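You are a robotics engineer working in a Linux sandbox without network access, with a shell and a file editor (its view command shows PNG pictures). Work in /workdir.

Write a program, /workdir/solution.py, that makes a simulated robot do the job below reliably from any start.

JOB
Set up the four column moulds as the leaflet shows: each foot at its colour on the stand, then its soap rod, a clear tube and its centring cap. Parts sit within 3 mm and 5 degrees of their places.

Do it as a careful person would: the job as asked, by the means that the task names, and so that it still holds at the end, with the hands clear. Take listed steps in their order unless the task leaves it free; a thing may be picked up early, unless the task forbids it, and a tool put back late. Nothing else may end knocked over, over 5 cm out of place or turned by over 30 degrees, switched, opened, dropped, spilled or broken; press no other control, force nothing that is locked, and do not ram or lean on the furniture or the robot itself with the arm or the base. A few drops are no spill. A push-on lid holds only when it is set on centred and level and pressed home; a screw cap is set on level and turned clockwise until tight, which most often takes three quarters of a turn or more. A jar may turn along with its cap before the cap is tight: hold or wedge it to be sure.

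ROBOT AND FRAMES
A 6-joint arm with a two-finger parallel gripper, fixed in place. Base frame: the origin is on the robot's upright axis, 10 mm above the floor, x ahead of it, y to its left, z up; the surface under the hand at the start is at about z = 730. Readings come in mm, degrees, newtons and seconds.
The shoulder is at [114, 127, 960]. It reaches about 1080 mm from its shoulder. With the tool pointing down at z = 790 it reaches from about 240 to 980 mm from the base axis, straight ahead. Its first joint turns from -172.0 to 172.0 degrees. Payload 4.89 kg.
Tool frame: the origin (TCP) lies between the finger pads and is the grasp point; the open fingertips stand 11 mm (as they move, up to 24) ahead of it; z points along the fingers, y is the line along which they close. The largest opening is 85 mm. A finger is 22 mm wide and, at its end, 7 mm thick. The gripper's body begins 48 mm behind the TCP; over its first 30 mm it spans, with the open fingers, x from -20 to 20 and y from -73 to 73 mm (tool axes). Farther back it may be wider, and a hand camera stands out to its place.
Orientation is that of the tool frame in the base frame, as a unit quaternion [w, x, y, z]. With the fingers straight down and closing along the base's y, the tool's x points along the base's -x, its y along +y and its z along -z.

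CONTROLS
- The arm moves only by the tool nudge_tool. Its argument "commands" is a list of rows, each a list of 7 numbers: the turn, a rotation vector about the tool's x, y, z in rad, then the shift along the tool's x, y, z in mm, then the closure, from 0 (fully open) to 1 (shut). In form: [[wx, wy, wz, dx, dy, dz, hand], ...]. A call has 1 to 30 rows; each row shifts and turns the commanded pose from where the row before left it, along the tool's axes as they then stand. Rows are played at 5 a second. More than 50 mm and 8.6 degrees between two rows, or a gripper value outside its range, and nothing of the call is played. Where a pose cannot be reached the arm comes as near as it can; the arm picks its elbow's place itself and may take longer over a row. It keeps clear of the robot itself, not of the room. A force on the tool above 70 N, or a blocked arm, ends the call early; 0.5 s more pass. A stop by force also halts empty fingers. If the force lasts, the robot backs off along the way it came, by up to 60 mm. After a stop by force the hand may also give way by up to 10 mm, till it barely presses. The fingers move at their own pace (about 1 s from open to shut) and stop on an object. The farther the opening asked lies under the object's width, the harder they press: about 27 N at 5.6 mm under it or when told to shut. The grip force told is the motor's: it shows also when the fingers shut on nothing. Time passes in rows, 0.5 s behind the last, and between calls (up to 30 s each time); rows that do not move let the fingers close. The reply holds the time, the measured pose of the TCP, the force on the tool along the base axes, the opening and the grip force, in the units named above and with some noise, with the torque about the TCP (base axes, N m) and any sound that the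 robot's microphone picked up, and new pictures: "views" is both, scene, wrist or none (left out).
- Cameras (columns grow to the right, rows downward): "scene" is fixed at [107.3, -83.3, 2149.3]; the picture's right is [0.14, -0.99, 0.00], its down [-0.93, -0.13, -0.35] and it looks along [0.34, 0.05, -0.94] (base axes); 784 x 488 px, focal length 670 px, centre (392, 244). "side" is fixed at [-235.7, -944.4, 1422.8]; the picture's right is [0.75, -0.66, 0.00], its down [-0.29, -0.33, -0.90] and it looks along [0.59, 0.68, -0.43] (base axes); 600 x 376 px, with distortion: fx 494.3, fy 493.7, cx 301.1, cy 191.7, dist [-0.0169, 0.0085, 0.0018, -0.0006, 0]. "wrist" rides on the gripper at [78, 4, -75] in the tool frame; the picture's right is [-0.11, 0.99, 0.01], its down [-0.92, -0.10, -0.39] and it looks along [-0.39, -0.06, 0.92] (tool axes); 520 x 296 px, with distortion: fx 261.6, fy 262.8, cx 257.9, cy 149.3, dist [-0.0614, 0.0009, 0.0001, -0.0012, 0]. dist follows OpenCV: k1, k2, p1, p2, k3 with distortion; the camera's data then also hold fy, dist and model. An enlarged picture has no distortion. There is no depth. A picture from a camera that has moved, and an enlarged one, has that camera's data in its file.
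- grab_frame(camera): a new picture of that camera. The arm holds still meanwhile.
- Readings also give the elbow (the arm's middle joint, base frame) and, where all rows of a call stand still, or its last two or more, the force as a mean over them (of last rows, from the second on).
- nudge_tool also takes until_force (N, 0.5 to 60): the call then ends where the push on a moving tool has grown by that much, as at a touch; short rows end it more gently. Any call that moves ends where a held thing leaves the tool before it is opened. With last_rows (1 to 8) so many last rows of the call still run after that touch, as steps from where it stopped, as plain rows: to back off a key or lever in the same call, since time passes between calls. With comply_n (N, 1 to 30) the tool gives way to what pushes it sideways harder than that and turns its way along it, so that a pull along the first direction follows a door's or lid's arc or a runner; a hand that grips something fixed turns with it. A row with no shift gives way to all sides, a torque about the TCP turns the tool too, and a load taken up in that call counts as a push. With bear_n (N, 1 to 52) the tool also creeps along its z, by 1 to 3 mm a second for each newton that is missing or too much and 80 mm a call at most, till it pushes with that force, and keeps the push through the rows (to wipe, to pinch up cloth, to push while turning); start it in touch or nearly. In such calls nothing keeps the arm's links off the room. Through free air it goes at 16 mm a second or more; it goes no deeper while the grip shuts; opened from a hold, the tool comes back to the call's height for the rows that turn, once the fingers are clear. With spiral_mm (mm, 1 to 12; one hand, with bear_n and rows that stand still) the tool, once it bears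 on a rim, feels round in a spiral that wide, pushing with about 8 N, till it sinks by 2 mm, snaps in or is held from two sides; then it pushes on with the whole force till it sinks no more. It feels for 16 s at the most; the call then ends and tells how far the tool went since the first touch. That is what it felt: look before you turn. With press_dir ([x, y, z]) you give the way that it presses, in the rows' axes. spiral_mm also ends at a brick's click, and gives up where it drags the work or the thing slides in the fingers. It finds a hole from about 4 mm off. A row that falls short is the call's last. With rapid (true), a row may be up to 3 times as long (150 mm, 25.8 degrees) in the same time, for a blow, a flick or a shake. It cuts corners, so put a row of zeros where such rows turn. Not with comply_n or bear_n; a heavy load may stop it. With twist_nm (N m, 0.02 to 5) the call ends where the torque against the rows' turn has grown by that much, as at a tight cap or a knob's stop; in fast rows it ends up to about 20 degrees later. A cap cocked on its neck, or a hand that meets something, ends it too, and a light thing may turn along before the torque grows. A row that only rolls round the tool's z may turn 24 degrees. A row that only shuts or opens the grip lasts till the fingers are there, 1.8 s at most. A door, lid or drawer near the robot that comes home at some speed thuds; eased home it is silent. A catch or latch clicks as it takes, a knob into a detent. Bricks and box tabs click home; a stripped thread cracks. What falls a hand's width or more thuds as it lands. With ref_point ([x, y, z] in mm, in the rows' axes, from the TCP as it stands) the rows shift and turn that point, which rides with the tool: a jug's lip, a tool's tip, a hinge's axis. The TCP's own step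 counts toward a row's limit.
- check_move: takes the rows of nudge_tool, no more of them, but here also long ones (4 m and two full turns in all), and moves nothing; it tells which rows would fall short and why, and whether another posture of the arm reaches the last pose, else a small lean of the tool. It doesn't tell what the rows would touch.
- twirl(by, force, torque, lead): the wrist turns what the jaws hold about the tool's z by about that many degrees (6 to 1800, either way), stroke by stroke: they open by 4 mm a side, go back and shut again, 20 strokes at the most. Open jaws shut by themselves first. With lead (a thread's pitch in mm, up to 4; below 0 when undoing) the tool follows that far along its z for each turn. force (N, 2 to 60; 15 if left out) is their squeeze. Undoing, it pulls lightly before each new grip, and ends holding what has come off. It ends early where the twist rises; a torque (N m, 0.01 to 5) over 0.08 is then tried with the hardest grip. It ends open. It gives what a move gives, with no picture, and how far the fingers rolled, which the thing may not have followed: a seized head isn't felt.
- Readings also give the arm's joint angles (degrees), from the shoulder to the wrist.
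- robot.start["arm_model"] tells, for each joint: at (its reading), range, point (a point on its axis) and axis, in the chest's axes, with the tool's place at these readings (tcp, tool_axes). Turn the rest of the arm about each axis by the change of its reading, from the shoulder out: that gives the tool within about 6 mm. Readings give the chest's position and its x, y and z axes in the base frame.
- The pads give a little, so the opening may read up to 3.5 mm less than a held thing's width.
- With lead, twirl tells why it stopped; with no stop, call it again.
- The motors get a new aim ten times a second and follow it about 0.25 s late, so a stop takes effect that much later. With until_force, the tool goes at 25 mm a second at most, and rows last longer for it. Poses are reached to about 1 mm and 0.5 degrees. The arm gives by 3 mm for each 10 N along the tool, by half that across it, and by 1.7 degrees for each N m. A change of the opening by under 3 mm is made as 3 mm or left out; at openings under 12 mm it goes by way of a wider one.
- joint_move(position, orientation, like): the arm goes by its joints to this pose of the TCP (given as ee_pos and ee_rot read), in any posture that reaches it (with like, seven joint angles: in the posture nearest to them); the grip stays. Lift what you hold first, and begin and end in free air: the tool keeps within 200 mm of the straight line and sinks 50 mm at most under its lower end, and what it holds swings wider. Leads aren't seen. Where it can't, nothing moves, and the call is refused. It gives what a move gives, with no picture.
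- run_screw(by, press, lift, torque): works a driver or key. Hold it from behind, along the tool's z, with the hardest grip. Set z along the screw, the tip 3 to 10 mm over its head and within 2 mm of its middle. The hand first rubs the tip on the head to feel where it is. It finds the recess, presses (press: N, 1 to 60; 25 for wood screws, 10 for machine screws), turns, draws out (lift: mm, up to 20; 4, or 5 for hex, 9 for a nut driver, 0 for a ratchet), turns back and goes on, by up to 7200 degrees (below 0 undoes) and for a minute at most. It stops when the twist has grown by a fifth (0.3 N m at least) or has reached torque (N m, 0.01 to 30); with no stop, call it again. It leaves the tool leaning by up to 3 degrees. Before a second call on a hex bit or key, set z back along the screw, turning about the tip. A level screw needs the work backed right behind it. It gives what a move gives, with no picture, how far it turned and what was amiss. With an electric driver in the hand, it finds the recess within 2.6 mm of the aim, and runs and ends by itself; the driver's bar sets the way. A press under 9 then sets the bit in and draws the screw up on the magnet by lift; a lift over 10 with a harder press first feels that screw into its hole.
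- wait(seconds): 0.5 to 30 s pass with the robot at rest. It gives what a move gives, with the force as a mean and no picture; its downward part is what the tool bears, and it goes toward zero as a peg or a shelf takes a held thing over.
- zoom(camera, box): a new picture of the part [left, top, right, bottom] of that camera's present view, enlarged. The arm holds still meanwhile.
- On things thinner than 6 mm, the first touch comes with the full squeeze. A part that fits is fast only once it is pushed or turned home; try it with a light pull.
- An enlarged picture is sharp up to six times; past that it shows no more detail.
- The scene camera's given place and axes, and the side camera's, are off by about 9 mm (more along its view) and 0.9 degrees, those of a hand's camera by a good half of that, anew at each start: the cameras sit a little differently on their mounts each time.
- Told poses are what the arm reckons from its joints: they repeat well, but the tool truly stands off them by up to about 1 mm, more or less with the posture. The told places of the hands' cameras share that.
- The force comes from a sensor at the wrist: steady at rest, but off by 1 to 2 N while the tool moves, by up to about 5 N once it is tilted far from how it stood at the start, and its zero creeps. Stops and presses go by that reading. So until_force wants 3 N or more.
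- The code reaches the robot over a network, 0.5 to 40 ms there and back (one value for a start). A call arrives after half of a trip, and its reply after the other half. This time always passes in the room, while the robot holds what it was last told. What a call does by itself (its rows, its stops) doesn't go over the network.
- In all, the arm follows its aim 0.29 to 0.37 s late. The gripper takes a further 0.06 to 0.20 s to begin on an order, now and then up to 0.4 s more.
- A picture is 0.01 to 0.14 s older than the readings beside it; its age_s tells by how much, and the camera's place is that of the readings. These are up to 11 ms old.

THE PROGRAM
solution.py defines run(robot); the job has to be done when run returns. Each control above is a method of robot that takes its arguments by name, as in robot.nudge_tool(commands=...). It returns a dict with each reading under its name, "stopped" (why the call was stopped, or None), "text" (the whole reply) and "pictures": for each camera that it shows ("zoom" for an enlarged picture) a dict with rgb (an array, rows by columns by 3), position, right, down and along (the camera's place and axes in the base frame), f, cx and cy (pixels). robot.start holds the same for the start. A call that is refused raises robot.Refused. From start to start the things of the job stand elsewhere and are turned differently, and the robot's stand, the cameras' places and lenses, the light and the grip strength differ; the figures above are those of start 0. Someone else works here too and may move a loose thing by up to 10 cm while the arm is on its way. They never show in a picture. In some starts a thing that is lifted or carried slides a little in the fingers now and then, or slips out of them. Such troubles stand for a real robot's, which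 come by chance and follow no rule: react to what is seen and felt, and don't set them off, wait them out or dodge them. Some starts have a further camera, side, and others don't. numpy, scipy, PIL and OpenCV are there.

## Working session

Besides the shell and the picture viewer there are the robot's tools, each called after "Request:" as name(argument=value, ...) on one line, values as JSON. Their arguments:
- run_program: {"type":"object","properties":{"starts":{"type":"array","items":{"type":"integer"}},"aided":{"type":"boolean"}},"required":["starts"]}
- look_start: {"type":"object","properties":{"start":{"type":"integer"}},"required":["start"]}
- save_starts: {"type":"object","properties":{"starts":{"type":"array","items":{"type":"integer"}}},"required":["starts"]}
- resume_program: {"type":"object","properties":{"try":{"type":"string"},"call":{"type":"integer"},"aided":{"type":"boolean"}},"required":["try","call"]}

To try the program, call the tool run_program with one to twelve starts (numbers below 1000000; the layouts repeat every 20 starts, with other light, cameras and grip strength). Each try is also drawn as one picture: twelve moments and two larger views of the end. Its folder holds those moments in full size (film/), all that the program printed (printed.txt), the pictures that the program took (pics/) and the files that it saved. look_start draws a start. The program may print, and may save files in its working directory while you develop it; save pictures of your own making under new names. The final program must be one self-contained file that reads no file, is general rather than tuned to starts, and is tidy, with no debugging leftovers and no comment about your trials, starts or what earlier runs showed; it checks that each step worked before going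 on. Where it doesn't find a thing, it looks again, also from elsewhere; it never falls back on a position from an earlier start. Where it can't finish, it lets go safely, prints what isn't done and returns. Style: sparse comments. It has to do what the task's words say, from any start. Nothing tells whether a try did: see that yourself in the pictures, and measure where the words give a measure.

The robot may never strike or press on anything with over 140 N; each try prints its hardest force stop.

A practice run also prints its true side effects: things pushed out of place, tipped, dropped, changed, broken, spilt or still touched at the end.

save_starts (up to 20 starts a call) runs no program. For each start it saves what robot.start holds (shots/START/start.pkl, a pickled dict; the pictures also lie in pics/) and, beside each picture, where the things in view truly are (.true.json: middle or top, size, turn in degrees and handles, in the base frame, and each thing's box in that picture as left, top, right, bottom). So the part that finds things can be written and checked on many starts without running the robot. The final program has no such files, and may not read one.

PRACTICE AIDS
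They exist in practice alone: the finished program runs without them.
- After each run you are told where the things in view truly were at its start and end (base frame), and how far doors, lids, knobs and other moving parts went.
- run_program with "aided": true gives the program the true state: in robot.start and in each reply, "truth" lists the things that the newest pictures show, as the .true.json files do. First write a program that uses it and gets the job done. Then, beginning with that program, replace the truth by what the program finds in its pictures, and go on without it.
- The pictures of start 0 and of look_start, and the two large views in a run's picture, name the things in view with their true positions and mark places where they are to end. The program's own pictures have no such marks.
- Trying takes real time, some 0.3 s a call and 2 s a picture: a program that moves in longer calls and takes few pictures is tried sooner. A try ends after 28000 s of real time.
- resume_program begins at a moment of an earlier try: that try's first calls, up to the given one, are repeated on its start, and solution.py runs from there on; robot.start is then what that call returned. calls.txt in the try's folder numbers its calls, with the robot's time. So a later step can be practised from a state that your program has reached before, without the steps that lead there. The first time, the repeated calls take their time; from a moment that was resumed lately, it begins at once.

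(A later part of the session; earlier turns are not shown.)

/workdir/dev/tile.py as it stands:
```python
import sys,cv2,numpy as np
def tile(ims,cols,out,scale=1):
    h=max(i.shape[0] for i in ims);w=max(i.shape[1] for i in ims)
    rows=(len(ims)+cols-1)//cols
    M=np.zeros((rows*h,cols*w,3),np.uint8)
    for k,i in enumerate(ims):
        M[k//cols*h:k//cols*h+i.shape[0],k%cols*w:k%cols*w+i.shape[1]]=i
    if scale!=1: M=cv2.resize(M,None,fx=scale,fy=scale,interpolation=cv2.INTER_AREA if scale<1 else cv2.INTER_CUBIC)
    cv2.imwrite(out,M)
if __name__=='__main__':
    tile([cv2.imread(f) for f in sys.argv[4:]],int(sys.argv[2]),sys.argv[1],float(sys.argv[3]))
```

```bash
cd /workdir/dev; cat p5_eyes.py
```

```text
# ---------------------------------------------------------------- looking at the bench

WORK_AREA = np.array([(250., -640.), (960., 520.)])
FOUND = .25
SWEEP_VIEWS = ((430, -60, -30), (400, -430, -20), (620, -430, -10), (730, -80, -15), (700, 260, -20),
               (420, 260, -10), (600, 130, 85), (560, -250, 55))
CALIBRATION_VIEWS = ((-130, 0, 0, 290), (-85, 22, 130, 440), (-85, 22, -130, 440), (-30, -14, 0, 330),
                     (15, 22, 0, 290), (65, -10, 120, 450), (65, -10, -120, 450), (130, 0, 0, 290))


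def in_work_area(places):
    return ((places[..., :2] > WORK_AREA[0]) & (places[..., :2] < WORK_AREA[1])).all(-1)


class Bench:
    """Knows where the things are, and moves the arm among them to look."""

    def __init__(self, robot):
        self.robot, self.arm = robot, Arm(robot)
        self.cameras = {'scene': Camera(), 'wrist': Camera()}
        self.mount = inverse(self.arm.tool) @ self.frame_of('wrist').told
        self.stand = Thing('stand', None, stand_shape())
        shapes = {'foot': foot_shape, 'rod': rod_shape, 'cap': cap_shape}
        self.parts = [Thing(kind, colour, shapes[kind](colour)) for kind in shapes for colour in COLOURS]
        self.parts += [Thing('tube', None, shape) for shape in [tube_shape()] * 4]
        self.table = 740.
        self.orders = list(itertools.permutations(range(4)))
        self.clutter, self.rack = np.zeros((0, 3)), []
        self.room = np.zeros(PLACES.shape[:2])
        self.strictness = 1.

    def known(self):
        return [thing for thing in [self.stand] + self.parts if thing.pose is not None]

    # ------------------------------------------------------------ moving

    def obstacles(self, but=()):
        return np.vstack([self.clutter, *self.rack] + [t.outline()[::3] for t in self.known() if t not in but])

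    def cross_to(self, goal):
        """Rises over all that stands near the way, and crosses to above the goal."""
        arm, start = self.arm, self.arm.aim
        points = self.obstacles([arm.held])
        way = KDTree(np.linspace(start[:2, 3], goal[:2, 3], 30))
        near = way.query(points[:, :2])[0] < 140 + 4 * max(lean_of(start), lean_of(goal))
        level = points[near, 2].max(initial=self.table + 50) + 35
        hang = 0
        for tool in [start] + path(start, goal, 100):
            load = arm.held.outline(tool @ arm.hold)[:, 2].min() if arm.held else np.inf
            hang = max(hang, tool[2, 3] - min(load, *Hand(tool, 20, FULL_OPENING).lowest()))
        height = max(level + hang, goal[2, 3])
        rise = max(0, level + hang - start[2, 3], height - 100 - start[2, 3])
        arm.move(*map(within_reach, (shift(z=min(100, rise)) @ start, shift(z=rise) @ start,
                                     shift(z=height - goal[2, 3]) @ goal)))

    def travel(self, goal):
        goal = within_reach(goal)
        self.cross_to(goal)
        if self.arm.aim[2, 3] > goal[2, 3] + 3:
            self.arm.ease_to(goal)

    def look_from(self, place, height, roll=None):
        """Brings the hand over a place, turned or raised as far as it must be to stay clear."""
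        roll = np.clip(Posture(self.arm.aim).roll, -150, 150) if roll is None else roll
        rolls = sorted([roll, *range(-150, 151, 50)], key=lambda other: abs(other - roll))
        points = self.obstacles([self.arm.held])
        for extra, roll in itertools.product(range(0, 200, 40), rolls):
            tool = within_reach(pointing_down((*place[:2], self.table + height + extra), roll))
            if height + extra > 340 or Hand(tool, 20, FULL_OPENING).gaps(points).min() > 20:
                break
        self.travel(tool)

    # ------------------------------------------------------------ taking pictures

    def frame_of(self, camera):
        return View(self.robot.start['pictures'][camera], self.cameras[camera])

    def zoom(self, camera, corner, size):
        box = np.r_[corner, corner + size].round().astype(int).tolist()
        return self.robot.zoom(camera=camera, box=box)['pictures']['zoom']

    def wrist_view(self, points=None, margin=12., detailed=False):
        """A picture from the hand: enlarged to the points if any are given, or joined from four."""
        arm, whole = self.arm, self.frame_of('wrist')
        whole.told = arm.tool @ self.mount
        corner, size, screens = np.zeros(2), whole.size, self.known()
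        if points is not None:
            pixels = np.vstack([whole.project(points + margin * way) for way in (*np.eye(3), *-np.eye(3))])
            low, high = pixels.min(0).clip(0, size), pixels.max(0).clip(0, size)
            size = size * max(*(high - low) / size, 1 / 6)
            corner = ((low + high - size) / 2).clip(0, whole.size - size)
            screens = [t for t in screens if distance(t.middle(), points.mean(0)) < t.shape.radius + 110]
        picture = self.zoom('wrist', corner, size)
        if detailed:
            picture = mosaic(picture, [self.zoom('wrist', corner + size * quarter, size * .54)
                                       for quarter in itertools.product((0, .46), repeat=2)])
        view = View(picture, whole.camera, [Hand(arm.tool, arm.width, arm.width)] + screens)
        view.tool = view.told @ inverse(self.mount)
        keep(view)  #D
        return view

    def scene_view(self):
        """Parks the arm aside and joins enlarged pictures of the work area."""
        self.look_from((220, -450), 345, -85)
        whole = self.robot.grab_frame(camera='scene')['pictures']['scene']
        view = View(whole, self.cameras['scene'])
        places = np.array([(x, y, self.table + 40) for x, y in itertools.product(*np.linspace(*WORK_AREA, 40).T)])
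        pixels = view.project(places)
        pixels = pixels[view.shows(pixels, 0)]
        size = view.size * min(1, .7 * view.f / distance(view.pose[:3, 3], places.mean(0)))
        low, high = pixels.min(0).clip(0, view.size - size), (pixels.max(0) - size).clip(0)
        corners = itertools.product(*map(np.linspace, low, high, (abs(high - low) // (.94 * size)).astype(int) + 2))
        tiles = [self.zoom('scene', np.array(corner), size) for corner in corners
                 if ((pixels > corner) & (pixels < corner + size)).all(1).any()]
        view = View(mosaic(whole, tiles), view.camera)
        keep(view)  #D
        return view

    def sweep(self, detailed=False):
        """Yields views from the hand all over the work area."""
        for x, y, roll in SWEEP_VIEWS:
            self.look_from((x, y), 345, roll)
            yield self.wrist_view(detailed=detailed)

    def overviews(self):
        yield self.scene_view()
        yield from self.sweep(detailed=True)

    # ------------------------------------------------------------ the stand and the cameras

    def balance(self, view):
        points = self.stand.points(self.stand.pose, [(x, 44, STAND_TOP) for x in range(-150, 151, 5)])
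        pixels = view.project(points[view.sees(self.stand, points)]).astype(int)
        white = np.median(view.rgb[pixels[:, 1], pixels[:, 0]], axis=0)
        view.camera.white = np.clip(white / white[1], .8, 1.25)

    def calibrate(self):
        """Measures the stand, the kit's size and the hand camera's mount from views all round."""
        stand, views, sightings = self.stand, [], []
        for roll, pitch, aside, away in CALIBRATION_VIEWS:
            tool = pointing_down(stand.middle(), roll) @ turn(y=pitch)
            self.travel(shift(*stand.middle() - apply(tool @ self.mount, (aside, -15, away))) @ tool)
            view = self.wrist_view(stand.outline(), 35)
            view.screens = view.screens[:1]
            pose, scale, match = search_stand(stand, view, self.table, self.orders)
            log(f'  cal {match:.2f} {scale:.3f}')  #D
            if match > FOUND:
                views.append(view)
                sightings.append((view.pose[:3, 3], (pose[:3, 3] - view.pose[:3, 3]) / scale, pose))
        if len(views) < 6:
            return False
        eyes, rays, poses = zip(*sightings)
        system = np.vstack([np.c_[np.eye(3), -ray] for ray in rays])
        *place, stand.scale = np.linalg.lstsq(system, np.concatenate(eyes), rcond=None)[0]
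        self.cameras['wrist'].error = np.eye(4)
        stand.pose, match = fit(stand, frame(poses[-1][:3, :3], place), views, LEVEL,
                                (6, 4, 3, 2, 1, .5, .25), scale=3, camera=(5, .6))
        log(f'calibrated {match:.2f} scale {stand.scale:.4f}', self.cameras['wrist'].error[:3, 3], turn_of(self.cameras['wrist'].error), versus(self, stand))  #D
        if match < .35:
            self.cameras['wrist'].error = np.eye(4)
            stand.pose, stand.scale = poses[-1], self.parts[0].scale
            return False
        self.table = stand.pose[2, 3]
        for part in self.parts:
            part.scale = stand.scale
        self.balance(views[0])
        shares = sum(label_colours(stand, stand.pose, view.reduced(view.f))[1] for view in views)
        self.orders = [read_labels(shares, self.orders)[0]]
        return True

    def survey(self):
        """Finds the stand, corrects both cameras by it, finds the parts and maps what else is there."""
        stand, views = self.stand, list(self.sweep())
        for view in itertools.chain(views, self.overviews()):
            pose, _, match = search_stand(stand, view, self.table, self.orders)
            log(f'stand {match:.2f}')  #D
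            if match > FOUND:
                stand.pose = pose
                if self.calibrate():
                    break
                stand.lose()
        else:
            raise Mishap('the stand was not found')
        scene = self.scene_view()
        pose, _, match = search_stand(stand, scene, self.table, self.orders)
        if match > FOUND:
            pose, _ = fit(stand, pose, [scene], (20, 20, 40, 0, 0, 2), (4, 2, 1, .5))
            scene.camera.error = inverse(scene.told) @ stand.pose @ inverse(pose) @ scene.pose
            self.balance(scene)
        scene = scene.reduced(scene.f)
        for part in self.parts:
            pose, match = max(self.spot(part, scene), key=lambda item: item[1], default=(None, 0))
            if match > self.enough(part):
                part.pose = pose
        self.map_clutter(views + [scene])
        for part in self.parts:
            if part.pose is None or tilt_of(part.pose) > 20:
                try:
                    self.locate(part)
                except Mishap as mishap:
                    print(f'At first sight {mishap}')

    def map_clutter(self, views):
        """Notes what else stands on the table, and the rack that the rods stand in."""
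        rods = [part.pose[:3, 3] for part in self.known() if part.kind == 'rod' and tilt_of(part.pose) < 20]
        for a, b in itertools.combinations(rods, 2):
            if distance(a, b) < 100:
                top = shift(*(a + b)[:2] / 2, self.table + RACK_TOP) @ turn(z=heading(b - a))
                self.rack.append(apply(top, np.mgrid[-80:81:10, -24:25:12, 0:1].reshape(3, -1).T))
        heights, self.room = carve(views, self.table)
        kit = self.obstacles()[:, :2]
        # The floor between the robot and the table would count as tall, since it shows no grain.
        heights[(PLACES[..., 0] < max(420, kit[:, 0].min())) & (PLACES[..., 1] > kit[:, 1].min() - 120)
                & (PLACES[..., 1] < kit[:, 1].max() + 120)] = 0
        heights[KDTree(kit).query(PLACES)[0] < 40] = 0
        heights = ndimage.grey_dilation(ndimage.grey_opening(heights, 4), 3)
        self.clutter = np.vstack([np.insert(PLACES[heights >= max(h, 90)], 2, self.table + h, 1)
                                  for h in range(30, 301, 30)])
        self.map = heights, self.room, self.clutter, self.rack  #D

    def free_spots(self, part):
        """Yields (cost, place) for roomy places on the bare table within easy reach."""
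        room = np.minimum(self.room, KDTree(self.obstacles([part])[:, :2]).query(PLACES)[0])
        costs = 600 / room.clip(1, 100) + abs(distance(PLACES, 0) - 640) / 80
        least = costs.min()
        for _ in range(10):
            spot = PLACES.reshape(-1, 2)[costs.argmin()]
            yield costs.min() - least, np.r_[spot, self.table]
            costs[distance(PLACES, spot) < 100] = np.inf

    def stand_in_place(self):
        view = self.wrist_view()
        pose, match = fit(self.stand, self.stand.pose, [view], SLIDING)
        seen, shares = label_colours(self.stand, pose, view)
        labelled = (read_labels(shares, self.orders)[1] + .03) / (seen.mean() + .03)
        log(f'  stand {match:.2f} {labelled:.2f}', (pose - self.stand.pose)[:3, 3])  #D
        return match * labelled > .2 and distance(self.stand.outline(pose), self.stand.outline()).max() < 3.5

    def follow_stand(self):
        """Finds the stand anew, and moves what is fitted along with it."""
        stand = self.stand
        for view in itertools.chain(self.views_around(stand.middle(), (None, -90, 90)), self.sweep()):
            view.screens = [s for s in view.screens if isinstance(s, Hand) or s is self.arm.held]
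            guess, _, match = search_stand(stand, view, self.table, self.orders)
            log(f'  follow stand {match:.2f}')  #D
            if match > .15:
                pose, _ = best_fit(stand, [guess], [view], (10, 10, 0, 0, 0, 10), colour=False)
                pose[2, 3] = self.table
                for thing in [part for part in self.parts if part.column is not None] + [stand]:
                    thing.pose = pose @ inverse(stand.pose) @ thing.pose
                return
        raise Mishap('the stand is out of sight')

    # ------------------------------------------------------------ the loose parts

    def enough(self, part):
        """The match from which on a loose part counts as seen."""
        return (.34 if part.kind == 'tube' else .28) * self.strictness

    def spot(self, part, view, ruled_out=()):
        """Searches a picture for a part, upright or not; gives (pose, match) pairs."""
        taken = [other.middle() for other in self.parts if other.pose is not None and other.colour == part.colour]
        taken = KDTree(np.vstack([np.zeros(3), *taken, *ruled_out])[:, :2])
        pockets = self.stand.points(self.stand.pose, np.mgrid[-150:151:10, -30:41:10, 0:1].reshape(3, -1).T)
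        misleading = KDTree(np.vstack([self.clutter] + [pockets] * part.shape.clear)[:, :2])

        def free(places):
            sharp = distance(places, view.pose[:3, 3]) < 1.2 * view.f
            return in_work_area(places) & sharp & (taken.query(places[..., :2], distance_upper_bound=30)[0] > 30)

        fits = []
        for attitudes in (part.rolls(15), part.toppled()):
            for group in search(part, view, attitudes, self.table + 5, free):
                pose, match = settle(part, group, [view], self.table)
                match *= free(part.middle(pose)) / (1 + (misleading.query(part.middle(pose)[:2])[0] < 10))
                fits.append((pose, match))
                log(f'  spot {part} {match:.2f}', versus(self, part, pose))  #D
                if match > self.enough(part) + .1:
                    return fits
        return fits

    def views_around(self, place, rolls):
        for roll in rolls:
            self.look_from(place, 300, roll)
            yield self.wrist_view(detailed=True)

    def close_views(self, points, margin, height=170, from_here=False):
        """Yields enlarged pictures of the points from three sides."""
        height = max(height, points[:, 2].max() - self.table + 80)
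        for side in range(3):
            if side or not from_here:
                roll = wrap(Posture(self.arm.aim).roll + 100, 300) if side else None
                self.look_from(points.mean(0), height, roll)
            yield self.wrist_view(points, margin)

    def inspect(self, part):
        """Looks closely at where a part should be, and corrects its pose or gives it up."""
        middle, level = part.middle(), part.outline()[:, 2].min()
        pose, match = part.pose, 0
        if tilt_of(pose) < 20:
            views = [next(self.close_views(part.outline(), 22))]
            attitudes, guesses = [pose @ roll for roll in part.rolls(15)], [pose]
            for z in np.unique(np.maximum(level + np.array([-7, 0, 7]), self.table)):
                guesses += sum(search(part, views[0], attitudes, z, lambda p: distance(p, middle) < 22)[:1], [])
            pose, match = settle(part, guesses, views, self.table)
            log(f'  inspect {part} {match:.2f}', versus(self, part, pose)); show(views[-1], (part, pose))  #D
        if match < .44:
            reach = part.shape.radius + 25
            views = list(self.close_views(middle[None], reach, middle[2] - self.table + reach + 130))
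            guesses = search_all_round(part, views, middle, self.table)
            pose, match = settle(part, [pose] + guesses, views, self.table)
            log(f'  examine {part} {match:.2f}', versus(self, part, pose)); [show(v, (part, pose)) for v in views]  #D
        if match < self.enough(part):
            part.pose = None
            return None
        part.pose = pose
        self.clutter = self.clutter[KDTree(part.outline()[:, :2]).query(self.clutter[:, :2])[0] > 25]
        return views

    def locate(self, part):
        """Makes sure of a loose part's pose, searching ever wider; gives the close views of it."""
        if part.pose is not None:
            part.last_place = part.middle()
            if views := self.inspect(part):
                return views
        nearby = [] if part.last_place is None else self.views_around(part.last_place, [None])
        fits, ruled_out = [], []
        for count, overview in enumerate(itertools.chain(nearby, self.overviews())):
            fits += self.spot(part, overview, ruled_out)
            for pose, match in sorted(fits, key=lambda item: -item[1]):
                fresh = all(distance(part.middle(pose), place) > 30 for place in ruled_out)
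                if fresh and match > .22 - .05 * min(count, 3) and len(ruled_out) < count + 2:
                    part.pose = pose
                    if views := self.inspect(part):
                        return views
                    ruled_out.append(part.middle(pose))
        part.last_place = None
        raise Mishap(f'the {part} was not found')
```

```bash
cd /workdir/dev; cat p6_job.py p9_debug.py pz.py; cat lib.py
```

```text
# ---------------------------------------------------------------- the job

# How far over its seat a part first meets what it goes into or onto, and where it is sighted before.
ENTRY = {'foot': 8., 'rod': 14., 'tube': 14., 'cap': 18.}
SIGHTINGS = {'foot': (16,), 'rod': (22,), 'tube': (125, 24), 'cap': (36,)}
SEAT_LEAN = {'foot': 50., 'rod': 33., 'tube': 33., 'cap': 50.}
SUPPORTS = {'foot': ('stand',), 'rod': ('stand', 'foot'), 'tube': ('stand', 'foot'), 'cap': ('rod', 'tube')}


class Job(Bench):
    """Carries out the leaflet's steps."""

    def __init__(self, robot):
        super().__init__(robot)
        self.disturbed = False

    def seat(self, kind, column):
        return self.stand.pose @ shift(*self.stand.scale * np.r_[POCKETS[column], SEAT_HEIGHT[kind]])

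    def fitted(self, kind, column):
        return next((part for part in self.parts if (part.kind, part.column) == (kind, column)), None)

    def stack(self, column):
        return list(filter(None, (self.fitted(kind, column) for kind in STEPS)))

    def sits(self, part, pose, column):
        error = inverse(self.seat(part.kind, column)) @ pose
        twist = abs(wrap(yaw_of(error), part.period)) * (part.kind != 'tube')
        return distance(part.middle(error), part.middle(np.eye(4))) < 2.8 and np.hypot(tilt_of(error), twist) < 4.7

    def way_to(self, part, column):
        place = part.last_place if part.pose is None else part.middle()
        return np.inf if place is None else distance(place[:2], self.seat(part.kind, column)[:2, 3])

    # ------------------------------------------------------------ picking up

    def hand_cost(self, but):
        """A rating of hand poses by the arm's posture and by their nearness to all but some things."""
        points = self.obstacles(but)

        def cost(hand):
            reached = all(Posture(shift(z=z) @ hand.tool).possible for z in (0, 130))
            if not reached or hand.lowest()[1] < self.table + 20:
                return np.inf
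            return (20 / hand.gaps(points).clip(.15, 30) - 20 / 30).sum() + abs(Posture(hand.tool).roll) / 400

        return cost

    def seat_berth(self, part, column, slack=0):
        goals = [(0, self.seat(part.kind, column) @ turn(z=angle)) for angle in range(0, 360, part.period)]
        return Berth(goals, self.table + STAND_TOP * part.scale, SEAT_LEAN[part.kind] + slack,
                     self.hand_cost([part] + self.stack(column)))

    def table_berths(self, part, idle_cost=0):
        """The ways to set a part down for a new grasp; idle_cost is for those that leave it no more upright."""
        hand_cost = self.hand_cost([part])
        costs, places = map(np.array, zip(*[(cost, shift(*spot) @ turn(z=yaw))
                                            for cost, spot in self.free_spots(part) for yaw in range(0, 360, 45)]))
        next_grasps = np.array([hand_cost(Hand(place @ shift(z=40) @ turn(y=225), 50, 70)) for place in places])
        tolls = [toll + (idle_cost if turns >= part.quarter_turns(part.pose) else 0)
                 for turns, toll in enumerate((14, 45 + next_grasps, 90))]
        sides = [turn(y=90) @ turn(z=roll) for roll in range(0, 360, 90 if part.kind == 'foot' else 15)]
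        ways = [(tolls[part.quarter_turns(attitude)], attitude) for attitude in [np.eye(4), turn(y=180)] + sides]
        if part is self.arm.held:
            ways.append((200, turn(y=180) @ self.arm.hold))
        return [Berth(zip(toll + costs, places @ part.resting(attitude, np.zeros(3))), self.table, MAX_LEAN, hand_cost)
                for toll, attitude in ways]

    def pick(self, part, grasp, views, failed):
        arm = self.arm
        part.pose = grasp.pose
        tool = part.pose @ grasp.tool
        out = part.pose[:3, 2] if tilt_of(part.pose) < 40 else UP
        out = unit(out - tool[:3, 1] * (out @ tool[:3, 1]))
        depth = part.outline()[:, 2].max() - Hand(tool, grasp.width, grasp.width).lowest()[0]
        arm.opening = grasp.width + APPROACH_GAP
        failed.append(tool)
        self.travel(shift(*out * (depth + 20)) @ tool)
        view = self.wrist_view(part.outline())
        pose, _ = settle(part, [part.pose], views + [view], self.table)
        _, match = best_fit(part, [pose], [view], (.5, .5, .5, .5, .5, .5))
        log(f'  hover {match:.2f}', part.middle(pose) - part.middle(), versus(self, part, pose)); show(view, (part, pose))  #D
        if match < self.enough(part) or distance(part.outline(pose), part.outline()).max() > 15:
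            part.lose()
            failed.pop()
            raise Mishap(f'the {part} is no longer where it was')
        part.pose = pose
        tool = pose @ grasp.tool
        arm.move(shift(*out * (depth + 5)) @ tool)
        touched = arm.move(tool, step=4, until_force=5)
        if distance(arm.tool[:3, 3], tool[:3, 3]) > 3.5:
            raise Mishap(f'the fingers did not get down to the {part}')
        if touched:
            arm.move(shift(*out * 4) @ arm.aim)
        arm.open_to(0)
        log(f'  grip {arm.width} of {grasp.width:.1f}', arm.state['wrist_force'])  #D
        if not grasp.width / 2 < arm.width < grasp.width + 6:
            arm.open_to(grasp.width + APPROACH_GAP)
            raise Mishap(f'the fingers did not close on the {part} as planned')
        failed.pop()
        arm.take(part)
        arm.move(shift(*out * 35) @ arm.aim, step=9)
        self.check_hold(self.wrist_view(part.outline()))

    def check_hold(self, view, *more):
        """Measures how the held part sits in the fingers."""
        arm, part = self.arm, self.arm.held
        pose = view.tool @ arm.hold
        pose, match = best_fit(part, [pose], [view, *more], (3, 3, 3, 3, 3, 3), colour=False)
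        if match < (.45 if part.shape.clear else .55):
            pivot = view.tool @ shift(z=10)
            slid = [pivot @ shift(z=z) @ turn(y=a) @ inverse(pivot) @ view.tool @ arm.hold
                    for z in (-4, 0, 4, 8, 13) for a in (-14, -8, -3, 0, 3, 8, 14)]
            slid += [view.tool @ arm.hold @ roll for roll in part.rolls(10)]
            pose, match = best_fit(part, [pose] + slid, [view, *more], (3, 3, 3, 3, 3, 3), colour=False)
        hold = inverse(view.tool) @ pose
        log(f'  hold {match:.2f}', (hold - arm.hold)[:3, 3], turn_of(hold @ inverse(arm.hold)), versus(self, part, pose))  #D
        if match > FOUND:
            part.pose, arm.hold = pose, hold
        return match > FOUND

    def set_down(self):
        """Puts the held part on a free spot of the table, as upright as the hold allows."""
        arm, part = self.arm, self.arm.held
        for _ in range(4):
            options = [berth.best(inverse(arm.hold), arm.width) for berth in self.table_berths(part)]
            cost, goal = min(options, key=lambda option: option[0])
            if cost == np.inf:
                raise Mishap(f'there is no room to set the {part} down')
            log(f'  set down cost {cost:.1f} lean {lean_of(arm.tool_for(goal)):.0f} tilt {tilt_of(goal):.0f}', goal[:3, 3])  #D
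            self.cross_to(arm.tool_for(shift(z=40) @ goal))
            self.check_hold(self.wrist_view(part.outline()))
            if tilt_of(part.pose @ inverse(goal)) > 10:
                continue
            if not arm.move(arm.tool_for(shift(z=20) @ goal), step=10, until_force=6):
                self.check_hold(self.wrist_view(part.outline()))
                arm.move(*(arm.tool_for(shift(z=z) @ goal) for z in (10, -8)), step=2, until_force=4)
            log('  down', part.pose[:3, 3] - goal[:3, 3], tilt_of(part.pose @ inverse(goal)))  #D
            if part.pose[2, 3] < goal[2, 3] + 12:
                break
            self.room[distance(PLACES, goal[:2, 3]) < 70] = 0
        arm.release()

    # ------------------------------------------------------------ putting in place

    def sight(self, column, goal):
        """Measures the held part and its seat in the same pictures; gives the goal as seen."""
        part = self.arm.held
        seat = self.seat(part.kind, column)
        mouth = seat[:3, 3] + UP * ENTRY[part.kind]
        views = [self.wrist_view(part.outline()), self.wrist_view(mouth + np.insert(circle(40), 2, 0, 1))]
        self.check_hold(*views)
        errors = []
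        for kind in SUPPORTS[part.kind]:
            support = self.stand if kind == 'stand' else self.fitted(kind, column)
            ideal, tilt = (support.pose, 0) if kind == 'stand' else (self.seat(kind, column), .5)
            pose, match = best_fit(support, [support.pose], views, (2, 2, .3, tilt, tilt, 2), colour=False)
            log(f'  support {support} {match:.2f}', apply(pose @ inverse(ideal), mouth) - mouth, versus(self, support, pose))  #D
            if match > .35:
                twist = wrap(yaw_of(pose) - yaw_of(ideal), part.period) * (kind != 'tube')
                errors.append(np.r_[apply(pose @ inverse(ideal), mouth) - mouth, twist])
            if match < .15 or (part.kind, kind) == ('rod', 'foot') and colour_match(support, pose, views[1]) < .1:
                raise Mishap(f'the {support} is not as it was left')
        show(views[1], (part, part.pose), (support, pose))  #D
        if not errors:
            raise Mishap(f'the seat of the {part} is not as expected')
        *offset, twist = np.mean(errors, axis=0)
        twist += part.period * round(wrap(yaw_of(goal) - yaw_of(seat)) / part.period)
        return shift(*offset) @ seat @ turn(z=twist)

    def insert(self, column):
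        arm, part = self.arm, self.arm.held
        entry, heights = ENTRY[part.kind] * part.scale, SIGHTINGS[part.kind]
        berth = self.seat_berth(part, column, slack=12)
        _, goal = berth.best(inverse(arm.hold), arm.width)

        def over(height):
            if goal is None or lean_of(arm.tool_for(goal)) > berth.max_lean:
                raise Mishap(f'the {part} has turned too far in the fingers')
            return arm.tool_for(shift(z=height) @ goal)

        def gap():
            log(f'  push {part.pose[2, 3] - goal[2, 3]:.1f}', (part.pose - goal)[:2, 3])  #D
            return part.pose[2, 3] - goal[2, 3]

        self.disturbed = True
        self.cross_to(over(heights[0] + 25))
        if not self.stand_in_place():
            on_stand = inverse(self.stand.pose) @ goal
            self.follow_stand()
            goal = self.stand.pose @ on_stand
            self.cross_to(over(heights[0] + 25))
        self.check_hold(self.wrist_view(part.outline()))
        for height in heights:
            arm.ease_to(over(max(height, part.pose[2, 3] - goal[2, 3] - 6)), over(height))
            goal = self.sight(column, goal)
        for attempt in range(5):
            arm.move(over(entry + 3), step=3, until_force=6)
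            for force in (6, 10, 14):
                arm.move(over(-4), step=2, until_force=force)
                if gap() < 1.6:
                    return
                if gap() > entry + 1.5:
                    break
            if attempt >= 2 and gap() < entry + 1.5:
                arm.send([arm.aim] * 5, bear_n=10, spiral_mm=4, press_dir=(-arm.aim[2, :3]).tolist())
            goal = self.sight(column, goal)
            if gap() < 2.2:
                return
            arm.move(shift(z=max(6, entry + 8 - gap())) @ arm.aim, step=5)
            goal = self.sight(column, goal)
        raise Mishap(f'the {part} does not go home')

    def withdraw(self):
        arm = self.arm
        arm.move(within_reach(shift(z=50) @ arm.aim), step=12)

    def confirm(self, part, column, from_here=False):
        """Looks whether a part sits in its place, from further sides if in doubt, and notes it."""
        seat, views = self.seat(part.kind, column), []
        guesses = [seat, shift(z=ENTRY[part.kind]) @ seat] + [part.pose] * (part.pose is not None)
        for view in self.close_views(part.outline(seat), 16, from_here=from_here):
            views.append(view)
            pose, match = best_fit(part, guesses, views, (2, 2, 2, 2, 2, 3), colour=False)
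            log(f'  confirm {part} {match:.2f} {colour_match(part, pose, views[-1])}', part.middle(pose) - part.middle(seat), versus(self, part, pose)); show(views[-1], (part, pose))  #D
            seen = match > .3 and max(colour_match(part, pose, view) for view in views) > .2
            if seen and self.sits(part, pose, column):
                part.pose, part.column = pose, column
                return True
        part.pose, part.column = pose, None
        return False

    def fit_part(self, part, column, failed):
        """One try at bringing a part to its seat."""
        if self.way_to(part, column) < 25 and self.confirm(part, column):
            return
        for idle_cost in (40, np.inf, np.inf, np.inf):
            views = self.locate(part)
            seat = self.seat_berth(part, column)
            grasp = plan_grasp(part, [seat] + self.table_berths(part, idle_cost), self.hand_cost([part]), failed)
            self.pick(part, grasp, views, failed)
            if grasp.berth is seat:
                self.insert(column)
                self.arm.release()
                self.withdraw()
                if self.confirm(part, column, from_here=True):
                    return
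                break
            self.set_down()
            self.withdraw()
        raise Mishap(f'the {part} does not sit in its place')

    def recover(self):
        """Sets down what the hand holds, if need be right where it is, and lifts the hand clear."""
        arm = self.arm
        for attempt in range(4):
            try:
                if arm.held and attempt < 2:
                    self.set_down()
                elif arm.held and attempt == 2:
                    arm.move(shift(z=self.table - arm.held.outline()[:, 2].min()) @ arm.aim, step=5, until_force=4)
                if arm.opening == 0:
                    arm.release()
                return self.withdraw()
            except (Mishap, self.robot.Refused) as mishap:
                print(f'While letting go: {mishap}')

    def colour_of(self, column):
        return COLOURS[self.orders[0][column]]

    def choose(self, kind, column):
        loose = [part for part in self.parts if part.kind == kind and part.column is None
                 and part.colour in (None, self.colour_of(column))]
        return min(loose, key=lambda part: (part.pose is None and self.way_to(part, column) > 25,
                                            self.way_to(part, column)))

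    def open_steps(self):
        return [(kind, column) for kind in STEPS for column in range(4) if not self.fitted(kind, column)]

    def intact(self, column):
        return all(self.confirm(top, column) for top in self.stack(column)[-1:])

    def do_step(self, kind, column):
        """Fits one part; after a mishap it looks at the column so far and tries again."""
        failed = []
        for attempt in range(6):
            self.strictness = 1 - .04 * attempt
            try:
                log(f'== {kind} {column}')  #D
                disturbed, self.disturbed = self.disturbed, False
                if not disturbed or self.intact(column):
                    self.fit_part(self.choose(kind, column), column, failed)
                    self.disturbed = False
                return True
            except (Mishap, self.robot.Refused) as mishap:
                print(f'{self.colour_of(column)} column: {mishap}')
                self.recover()
        return False

    def build(self):
        """Takes the steps in order; a column that gets stuck has another turn after the others."""
        setbacks = [0] * 4
        for _ in range(36):
            steps = [(kind, column) for kind, column in self.open_steps() if setbacks[column] < 2]
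            if steps:
                kind, column = min(steps, key=lambda step: setbacks[step[1]])
                setbacks[column] += not self.do_step(kind, column)
            elif all(map(self.intact, range(4))):
                return


def run(robot):
    job = Job(robot)
    JOB[:] = [job]  #D
    try:
        job.survey()
        job.build()
        job.look_from(job.arm.aim[:3, 3], 300)
    except Exception as error:
        print(f'Stopped: {error!r}')
        job.recover()
    finally: finish(job)  #D
    missing = [f'{job.colour_of(column)} {kind}' for kind, column in job.open_steps()]
    print('Not done: ' + ', '.join(missing) if missing else 'All four moulds are set up.')


import pickle, time  #D
JOB, LOG, SHOWN, KEPT = [], [], [], []  #D
np.set_printoptions(suppress=True, precision=1, linewidth=200, floatmode='fixed')  #D
def log(*a): LOG.append((f"{JOB[0].arm.state['clock']:.0f} " if JOB else '') + ' '.join(map(str, a)))  #D
def keep(v):  #D
    j = JOB[0]  #D
    KEPT.append(dict(jpg=cv2.imencode('.png', v.rgb)[1], f=v.f, centre=v.centre, told=v.told, camera='scene' if v.camera is j.cameras['scene'] else 'wrist', tool=j.arm.tool, width=j.arm.width, clock=j.arm.state['clock'], poses=[t.pose for t in [j.stand] + j.parts], hold=j.arm.hold, truth=j.arm.state.get('truth')))  #D
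    v.number = len(KEPT) - 1  #D
def versus(job, th, pose=None):  #D
    pose = th.pose if pose is None else pose  #D
    s = f'#{len(KEPT) - 1} t{tilt_of(pose):.1f}'  #D
    T = [t for t in getattr(job, 'truth', None) or [] if th.kind in t['name'] and (th.colour or '') in t['name'] and 'centre' in t]  #D
    if T:  #D
        t = min(T, key=lambda t: distance(t['centre'], th.middle(pose)))  #D
        s += f" ERR {th.middle(pose) - t['centre']} {wrap(yaw_of(pose) - t['yaw'], 360 if th.kind == 'stand' else th.period):.1f}"  #D
    return s if T else s + f' at {th.middle(pose)} y{yaw_of(pose):.1f}'  #D
def show(view, *items):  #D
    im = np.ascontiguousarray(view.rgb[:, :, ::-1])  #D
    for th, pose in items:  #D
        P, u, n, L = view.edges_of(th, pose)  #D
        if len(P):  #D
            for p, s in zip(u, Matches(view, th, pose, .4).weights(np.zeros(13)).max(1)): cv2.circle(im, tuple((p * 16).astype(int).tolist()), 6, (255, 255, 255) if s > .4 else (255, 0, 255), -1, cv2.LINE_AA, 4)  #D
    cv2.putText(im, f'#{view.number}', (4, 18), 0, .6, (0, 255, 255), 2)  #D
    SHOWN.append((view.number, cv2.imencode('.jpg', im)[1]))  #D
def finish(job):  #D
    open('log.txt', 'w').write('\n'.join(LOG) + '\n')  #D
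    pickle.dump(dict(shown=SHOWN, kept=KEPT, cams={k: (c.error, c.white) for k, c in job.cameras.items()}, scale=job.stand.scale, table=job.table, mount=job.mount, map=getattr(job,"map",None)), open('debug.pkl', 'wb'))  #D
def _zoom(self, camera, corner, size):  #D
    r = self.robot.zoom(camera=camera, box=np.r_[corner, corner + size].round().astype(int).tolist())  #D
    self.truth = (r.get('truth') or []) + (getattr(self, 'truth', []) if camera == 'scene' else [])  #D
    return r['pictures']['zoom']  #D
Bench.zoom = _zoom  #D
_print = print  #D
def print(*a, **k): log('!!', *a); _print(*a, **k)  #D
DROPS = set()  #D
_send, _rng = Arm.send, np.random.default_rng()  #D
def _dropsend(self, poses, **o):  #D
    p = self.held  #D
    key = p and JOB[0].parts.index(p)  #D
    if p and key in DROPS and not o:  #D
        if not hasattr(p, 'fuse'): p.fuse = _rng.uniform(40, 260)  #D
        for i, (a, b) in enumerate(zip([self.aim] + poses, poses)):  #D
            p.fuse -= distance(a[:3, 3], b[:3, 3])  #D
            if p.fuse < 0:  #D
                DROPS.discard(key); _send(self, poses[:i + 1]); log('TESTDROP', p, p.middle())  #D
                self.held = None; self.open_to(self.width + 12); self.open_to(0); self.held = p  #D
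                return _send(self, [self.aim])  #D
    return _send(self, poses, **o)  #D
Arm.send = _dropsend  #D
import faulthandler  #D
_run = run  #D
def run(robot):  #D
    faulthandler.dump_traceback_later(4500, exit=True, file=open('hang.txt', 'w'))  #D
    try: _run(robot)  #D
    finally: faulthandler.cancel_dump_traceback_later()  #D
import sys,glob,cv2,os
from tile import tile
r=sorted(glob.glob(f'/workdir/runs/*{sys.argv[1]}'))[-1]; ims=[]
for a in sys.argv[2:]:
    a=[int(x) for x in a.split('-')]
    for n in range(a[0],a[-1]+1):
        for f in glob.glob(f'{r}/pics/{n:03d}_*.png'):
            im=cv2.resize(cv2.imread(f),(390,222),interpolation=cv2.INTER_AREA); cv2.putText(im,os.path.basename(f)[:3],(4,18),0,.6,(0,255,255),2); ims.append(im)
tile(ims,4,'/workdir/my/a.png')
import sys,glob,pickle,time
sys.path.insert(0,'/workdir/dev')
from tile import tile
for _f in sorted(glob.glob('/workdir/dev/p[1-8]_*.py')): exec(compile(open(_f).read(),_f,'exec'))
np.set_printoptions(suppress=True,precision=2,linewidth=170)
def draw(view,items,k=2,crop=None,gain=1):
    im=cv2.resize(np.ascontiguousarray(view.rgb[:,:,::-1]),None,fx=k,fy=k,interpolation=cv2.INTER_CUBIC)
    if gain!=1: im=np.clip((im-np.median(im,axis=(0,1)))*gain+110,0,255).astype(np.uint8)
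    for th,pose in items:
        P,u,n,L=view.edges_of(th,pose)
        if not len(P): continue
        w=Matches(view,th,pose,.25).weights(np.zeros(13)).max(1)
        for p,s in zip((u+.5)*k-.5,w): cv2.circle(im,tuple((p*16).astype(int).tolist()),12,(255,255,255) if s>.4 else (255,0,255),-1,cv2.LINE_AA,4)
    if crop:
        c=((view.project(items[0][0].middle(items[0][1]))+.5)*k); im=cv2.getRectSubPix(im,crop,(float(round(c[0])+.5),float(round(c[1])+.5)))
    return im
def fmt(th,T): return f'{th.middle(T).round(1)} yaw {yaw_of(T):.1f} tilt {tilt_of(T):.1f}'
def make(name):
    c=name.split()[0]
    if 'stand' in name: return Thing('stand',None,stand_shape())
    if 'tube' in name: return Thing('tube',None,tube_shape())
    k=name.split()[-1]; return Thing(k,c,globals()[k+'_shape'](c))
def log(*a): pass
def load(run):
    d=pickle.load(open(sorted(glob.glob(f'/workdir/runs/*{run}'))[-1]+'/debug.pkl','rb')); d['C']={}
    for k,(e,w) in d['cams'].items(): c=d['C'][k]=Camera(); c.error,c.white=e,w
    return d
_TH=[]
def things(d,n=None):
    if not _TH: _TH.extend([make('stand')]+[make(f'{c} {k}') for k in ('foot','rod','cap') for c in COLOURS]+[Thing('tube',None,s) for s in [tube_shape()]*4])
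    for i,t in enumerate(_TH): t.scale=d['scale']; t.pose=None if n is None else d['kept'][n]['poses'][i]
    return _TH
def view_of(d,n,screens=()):
    k=d['kept'][n]; r,dn,al,p=k['told'][:3].T; cx,cy=k['centre']+.5
    v=View(dict(rgb=cv2.imdecode(k['jpg'],1),f=k['f'],cx=cx,cy=cy,right=r,down=dn,along=al,position=p),d['C'][k['camera']],([Hand(k['tool'],k['width'],k['width'])] if k['camera']=='wrist' else [])+list(screens))
    v.tool=v.told@inverse(d['mount']); return v

def fake_job(run,n):
    d=load(run); T=things(d,17); j=Job.__new__(Job); j.stand,j.parts,j.table,j.rack,j.clutter,j.strictness=T[0],T[1:],d['table'],[],np.zeros((0,3)),1.
    class A: held=None
    j.arm=A(); j.d=d
    j.map_clutter([view_of(d,k) for k in list(range(8))+[16]]); things(d,n)
    for p in j.parts: p.column=next((c for c in range(4) if p.pose is not None and j.sits(p,p.pose,c)),None)
    return j
def versus(j,th,pose=None): return fmt(th,th.pose if pose is None else pose)
```

```bash
cd /workdir/dev; cat ../runs/016_start53/printed.txt; ls ../runs/016_start53/ ; ls ../runs/016_start53/pics | sed -n 1,20p; ls ../runs/016_start53/pics | wc -l; python3 pz.py 016_start53 96-119
```

```text
yellow column: the yellow foot is no longer where it was
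red column: the red foot is no longer where it was
red column: the red foot is no longer where it was
red column: the red foot is no longer where it was
red column: the red foot is no longer where it was
red column: the red foot is no longer where it was
red column: the red foot is no longer where it was
red column: the red foot is no longer where it was
red column: the red foot is no longer where it was
red column: the red foot is no longer where it was
red column: the red foot is no longer where it was
red column: the red foot is no longer where it was
red column: the red foot is no longer where it was
Not done: red foot, red rod, red tube, red cap
calls.txt
film
film.png
pics
printed.txt
solution.py
000_scene.json
000_scene.png
000_side.json
000_side.png
000_wrist.json
000_wrist.png
002_zoom.json
002_zoom.png
005_zoom.json
005_zoom.png
007_zoom.json
007_zoom.png
010_zoom.json
010_zoom.png
012_zoom.json
012_zoom.png
015_zoom.json
015_zoom.png
017_zoom.json
017_zoom.png
530
```

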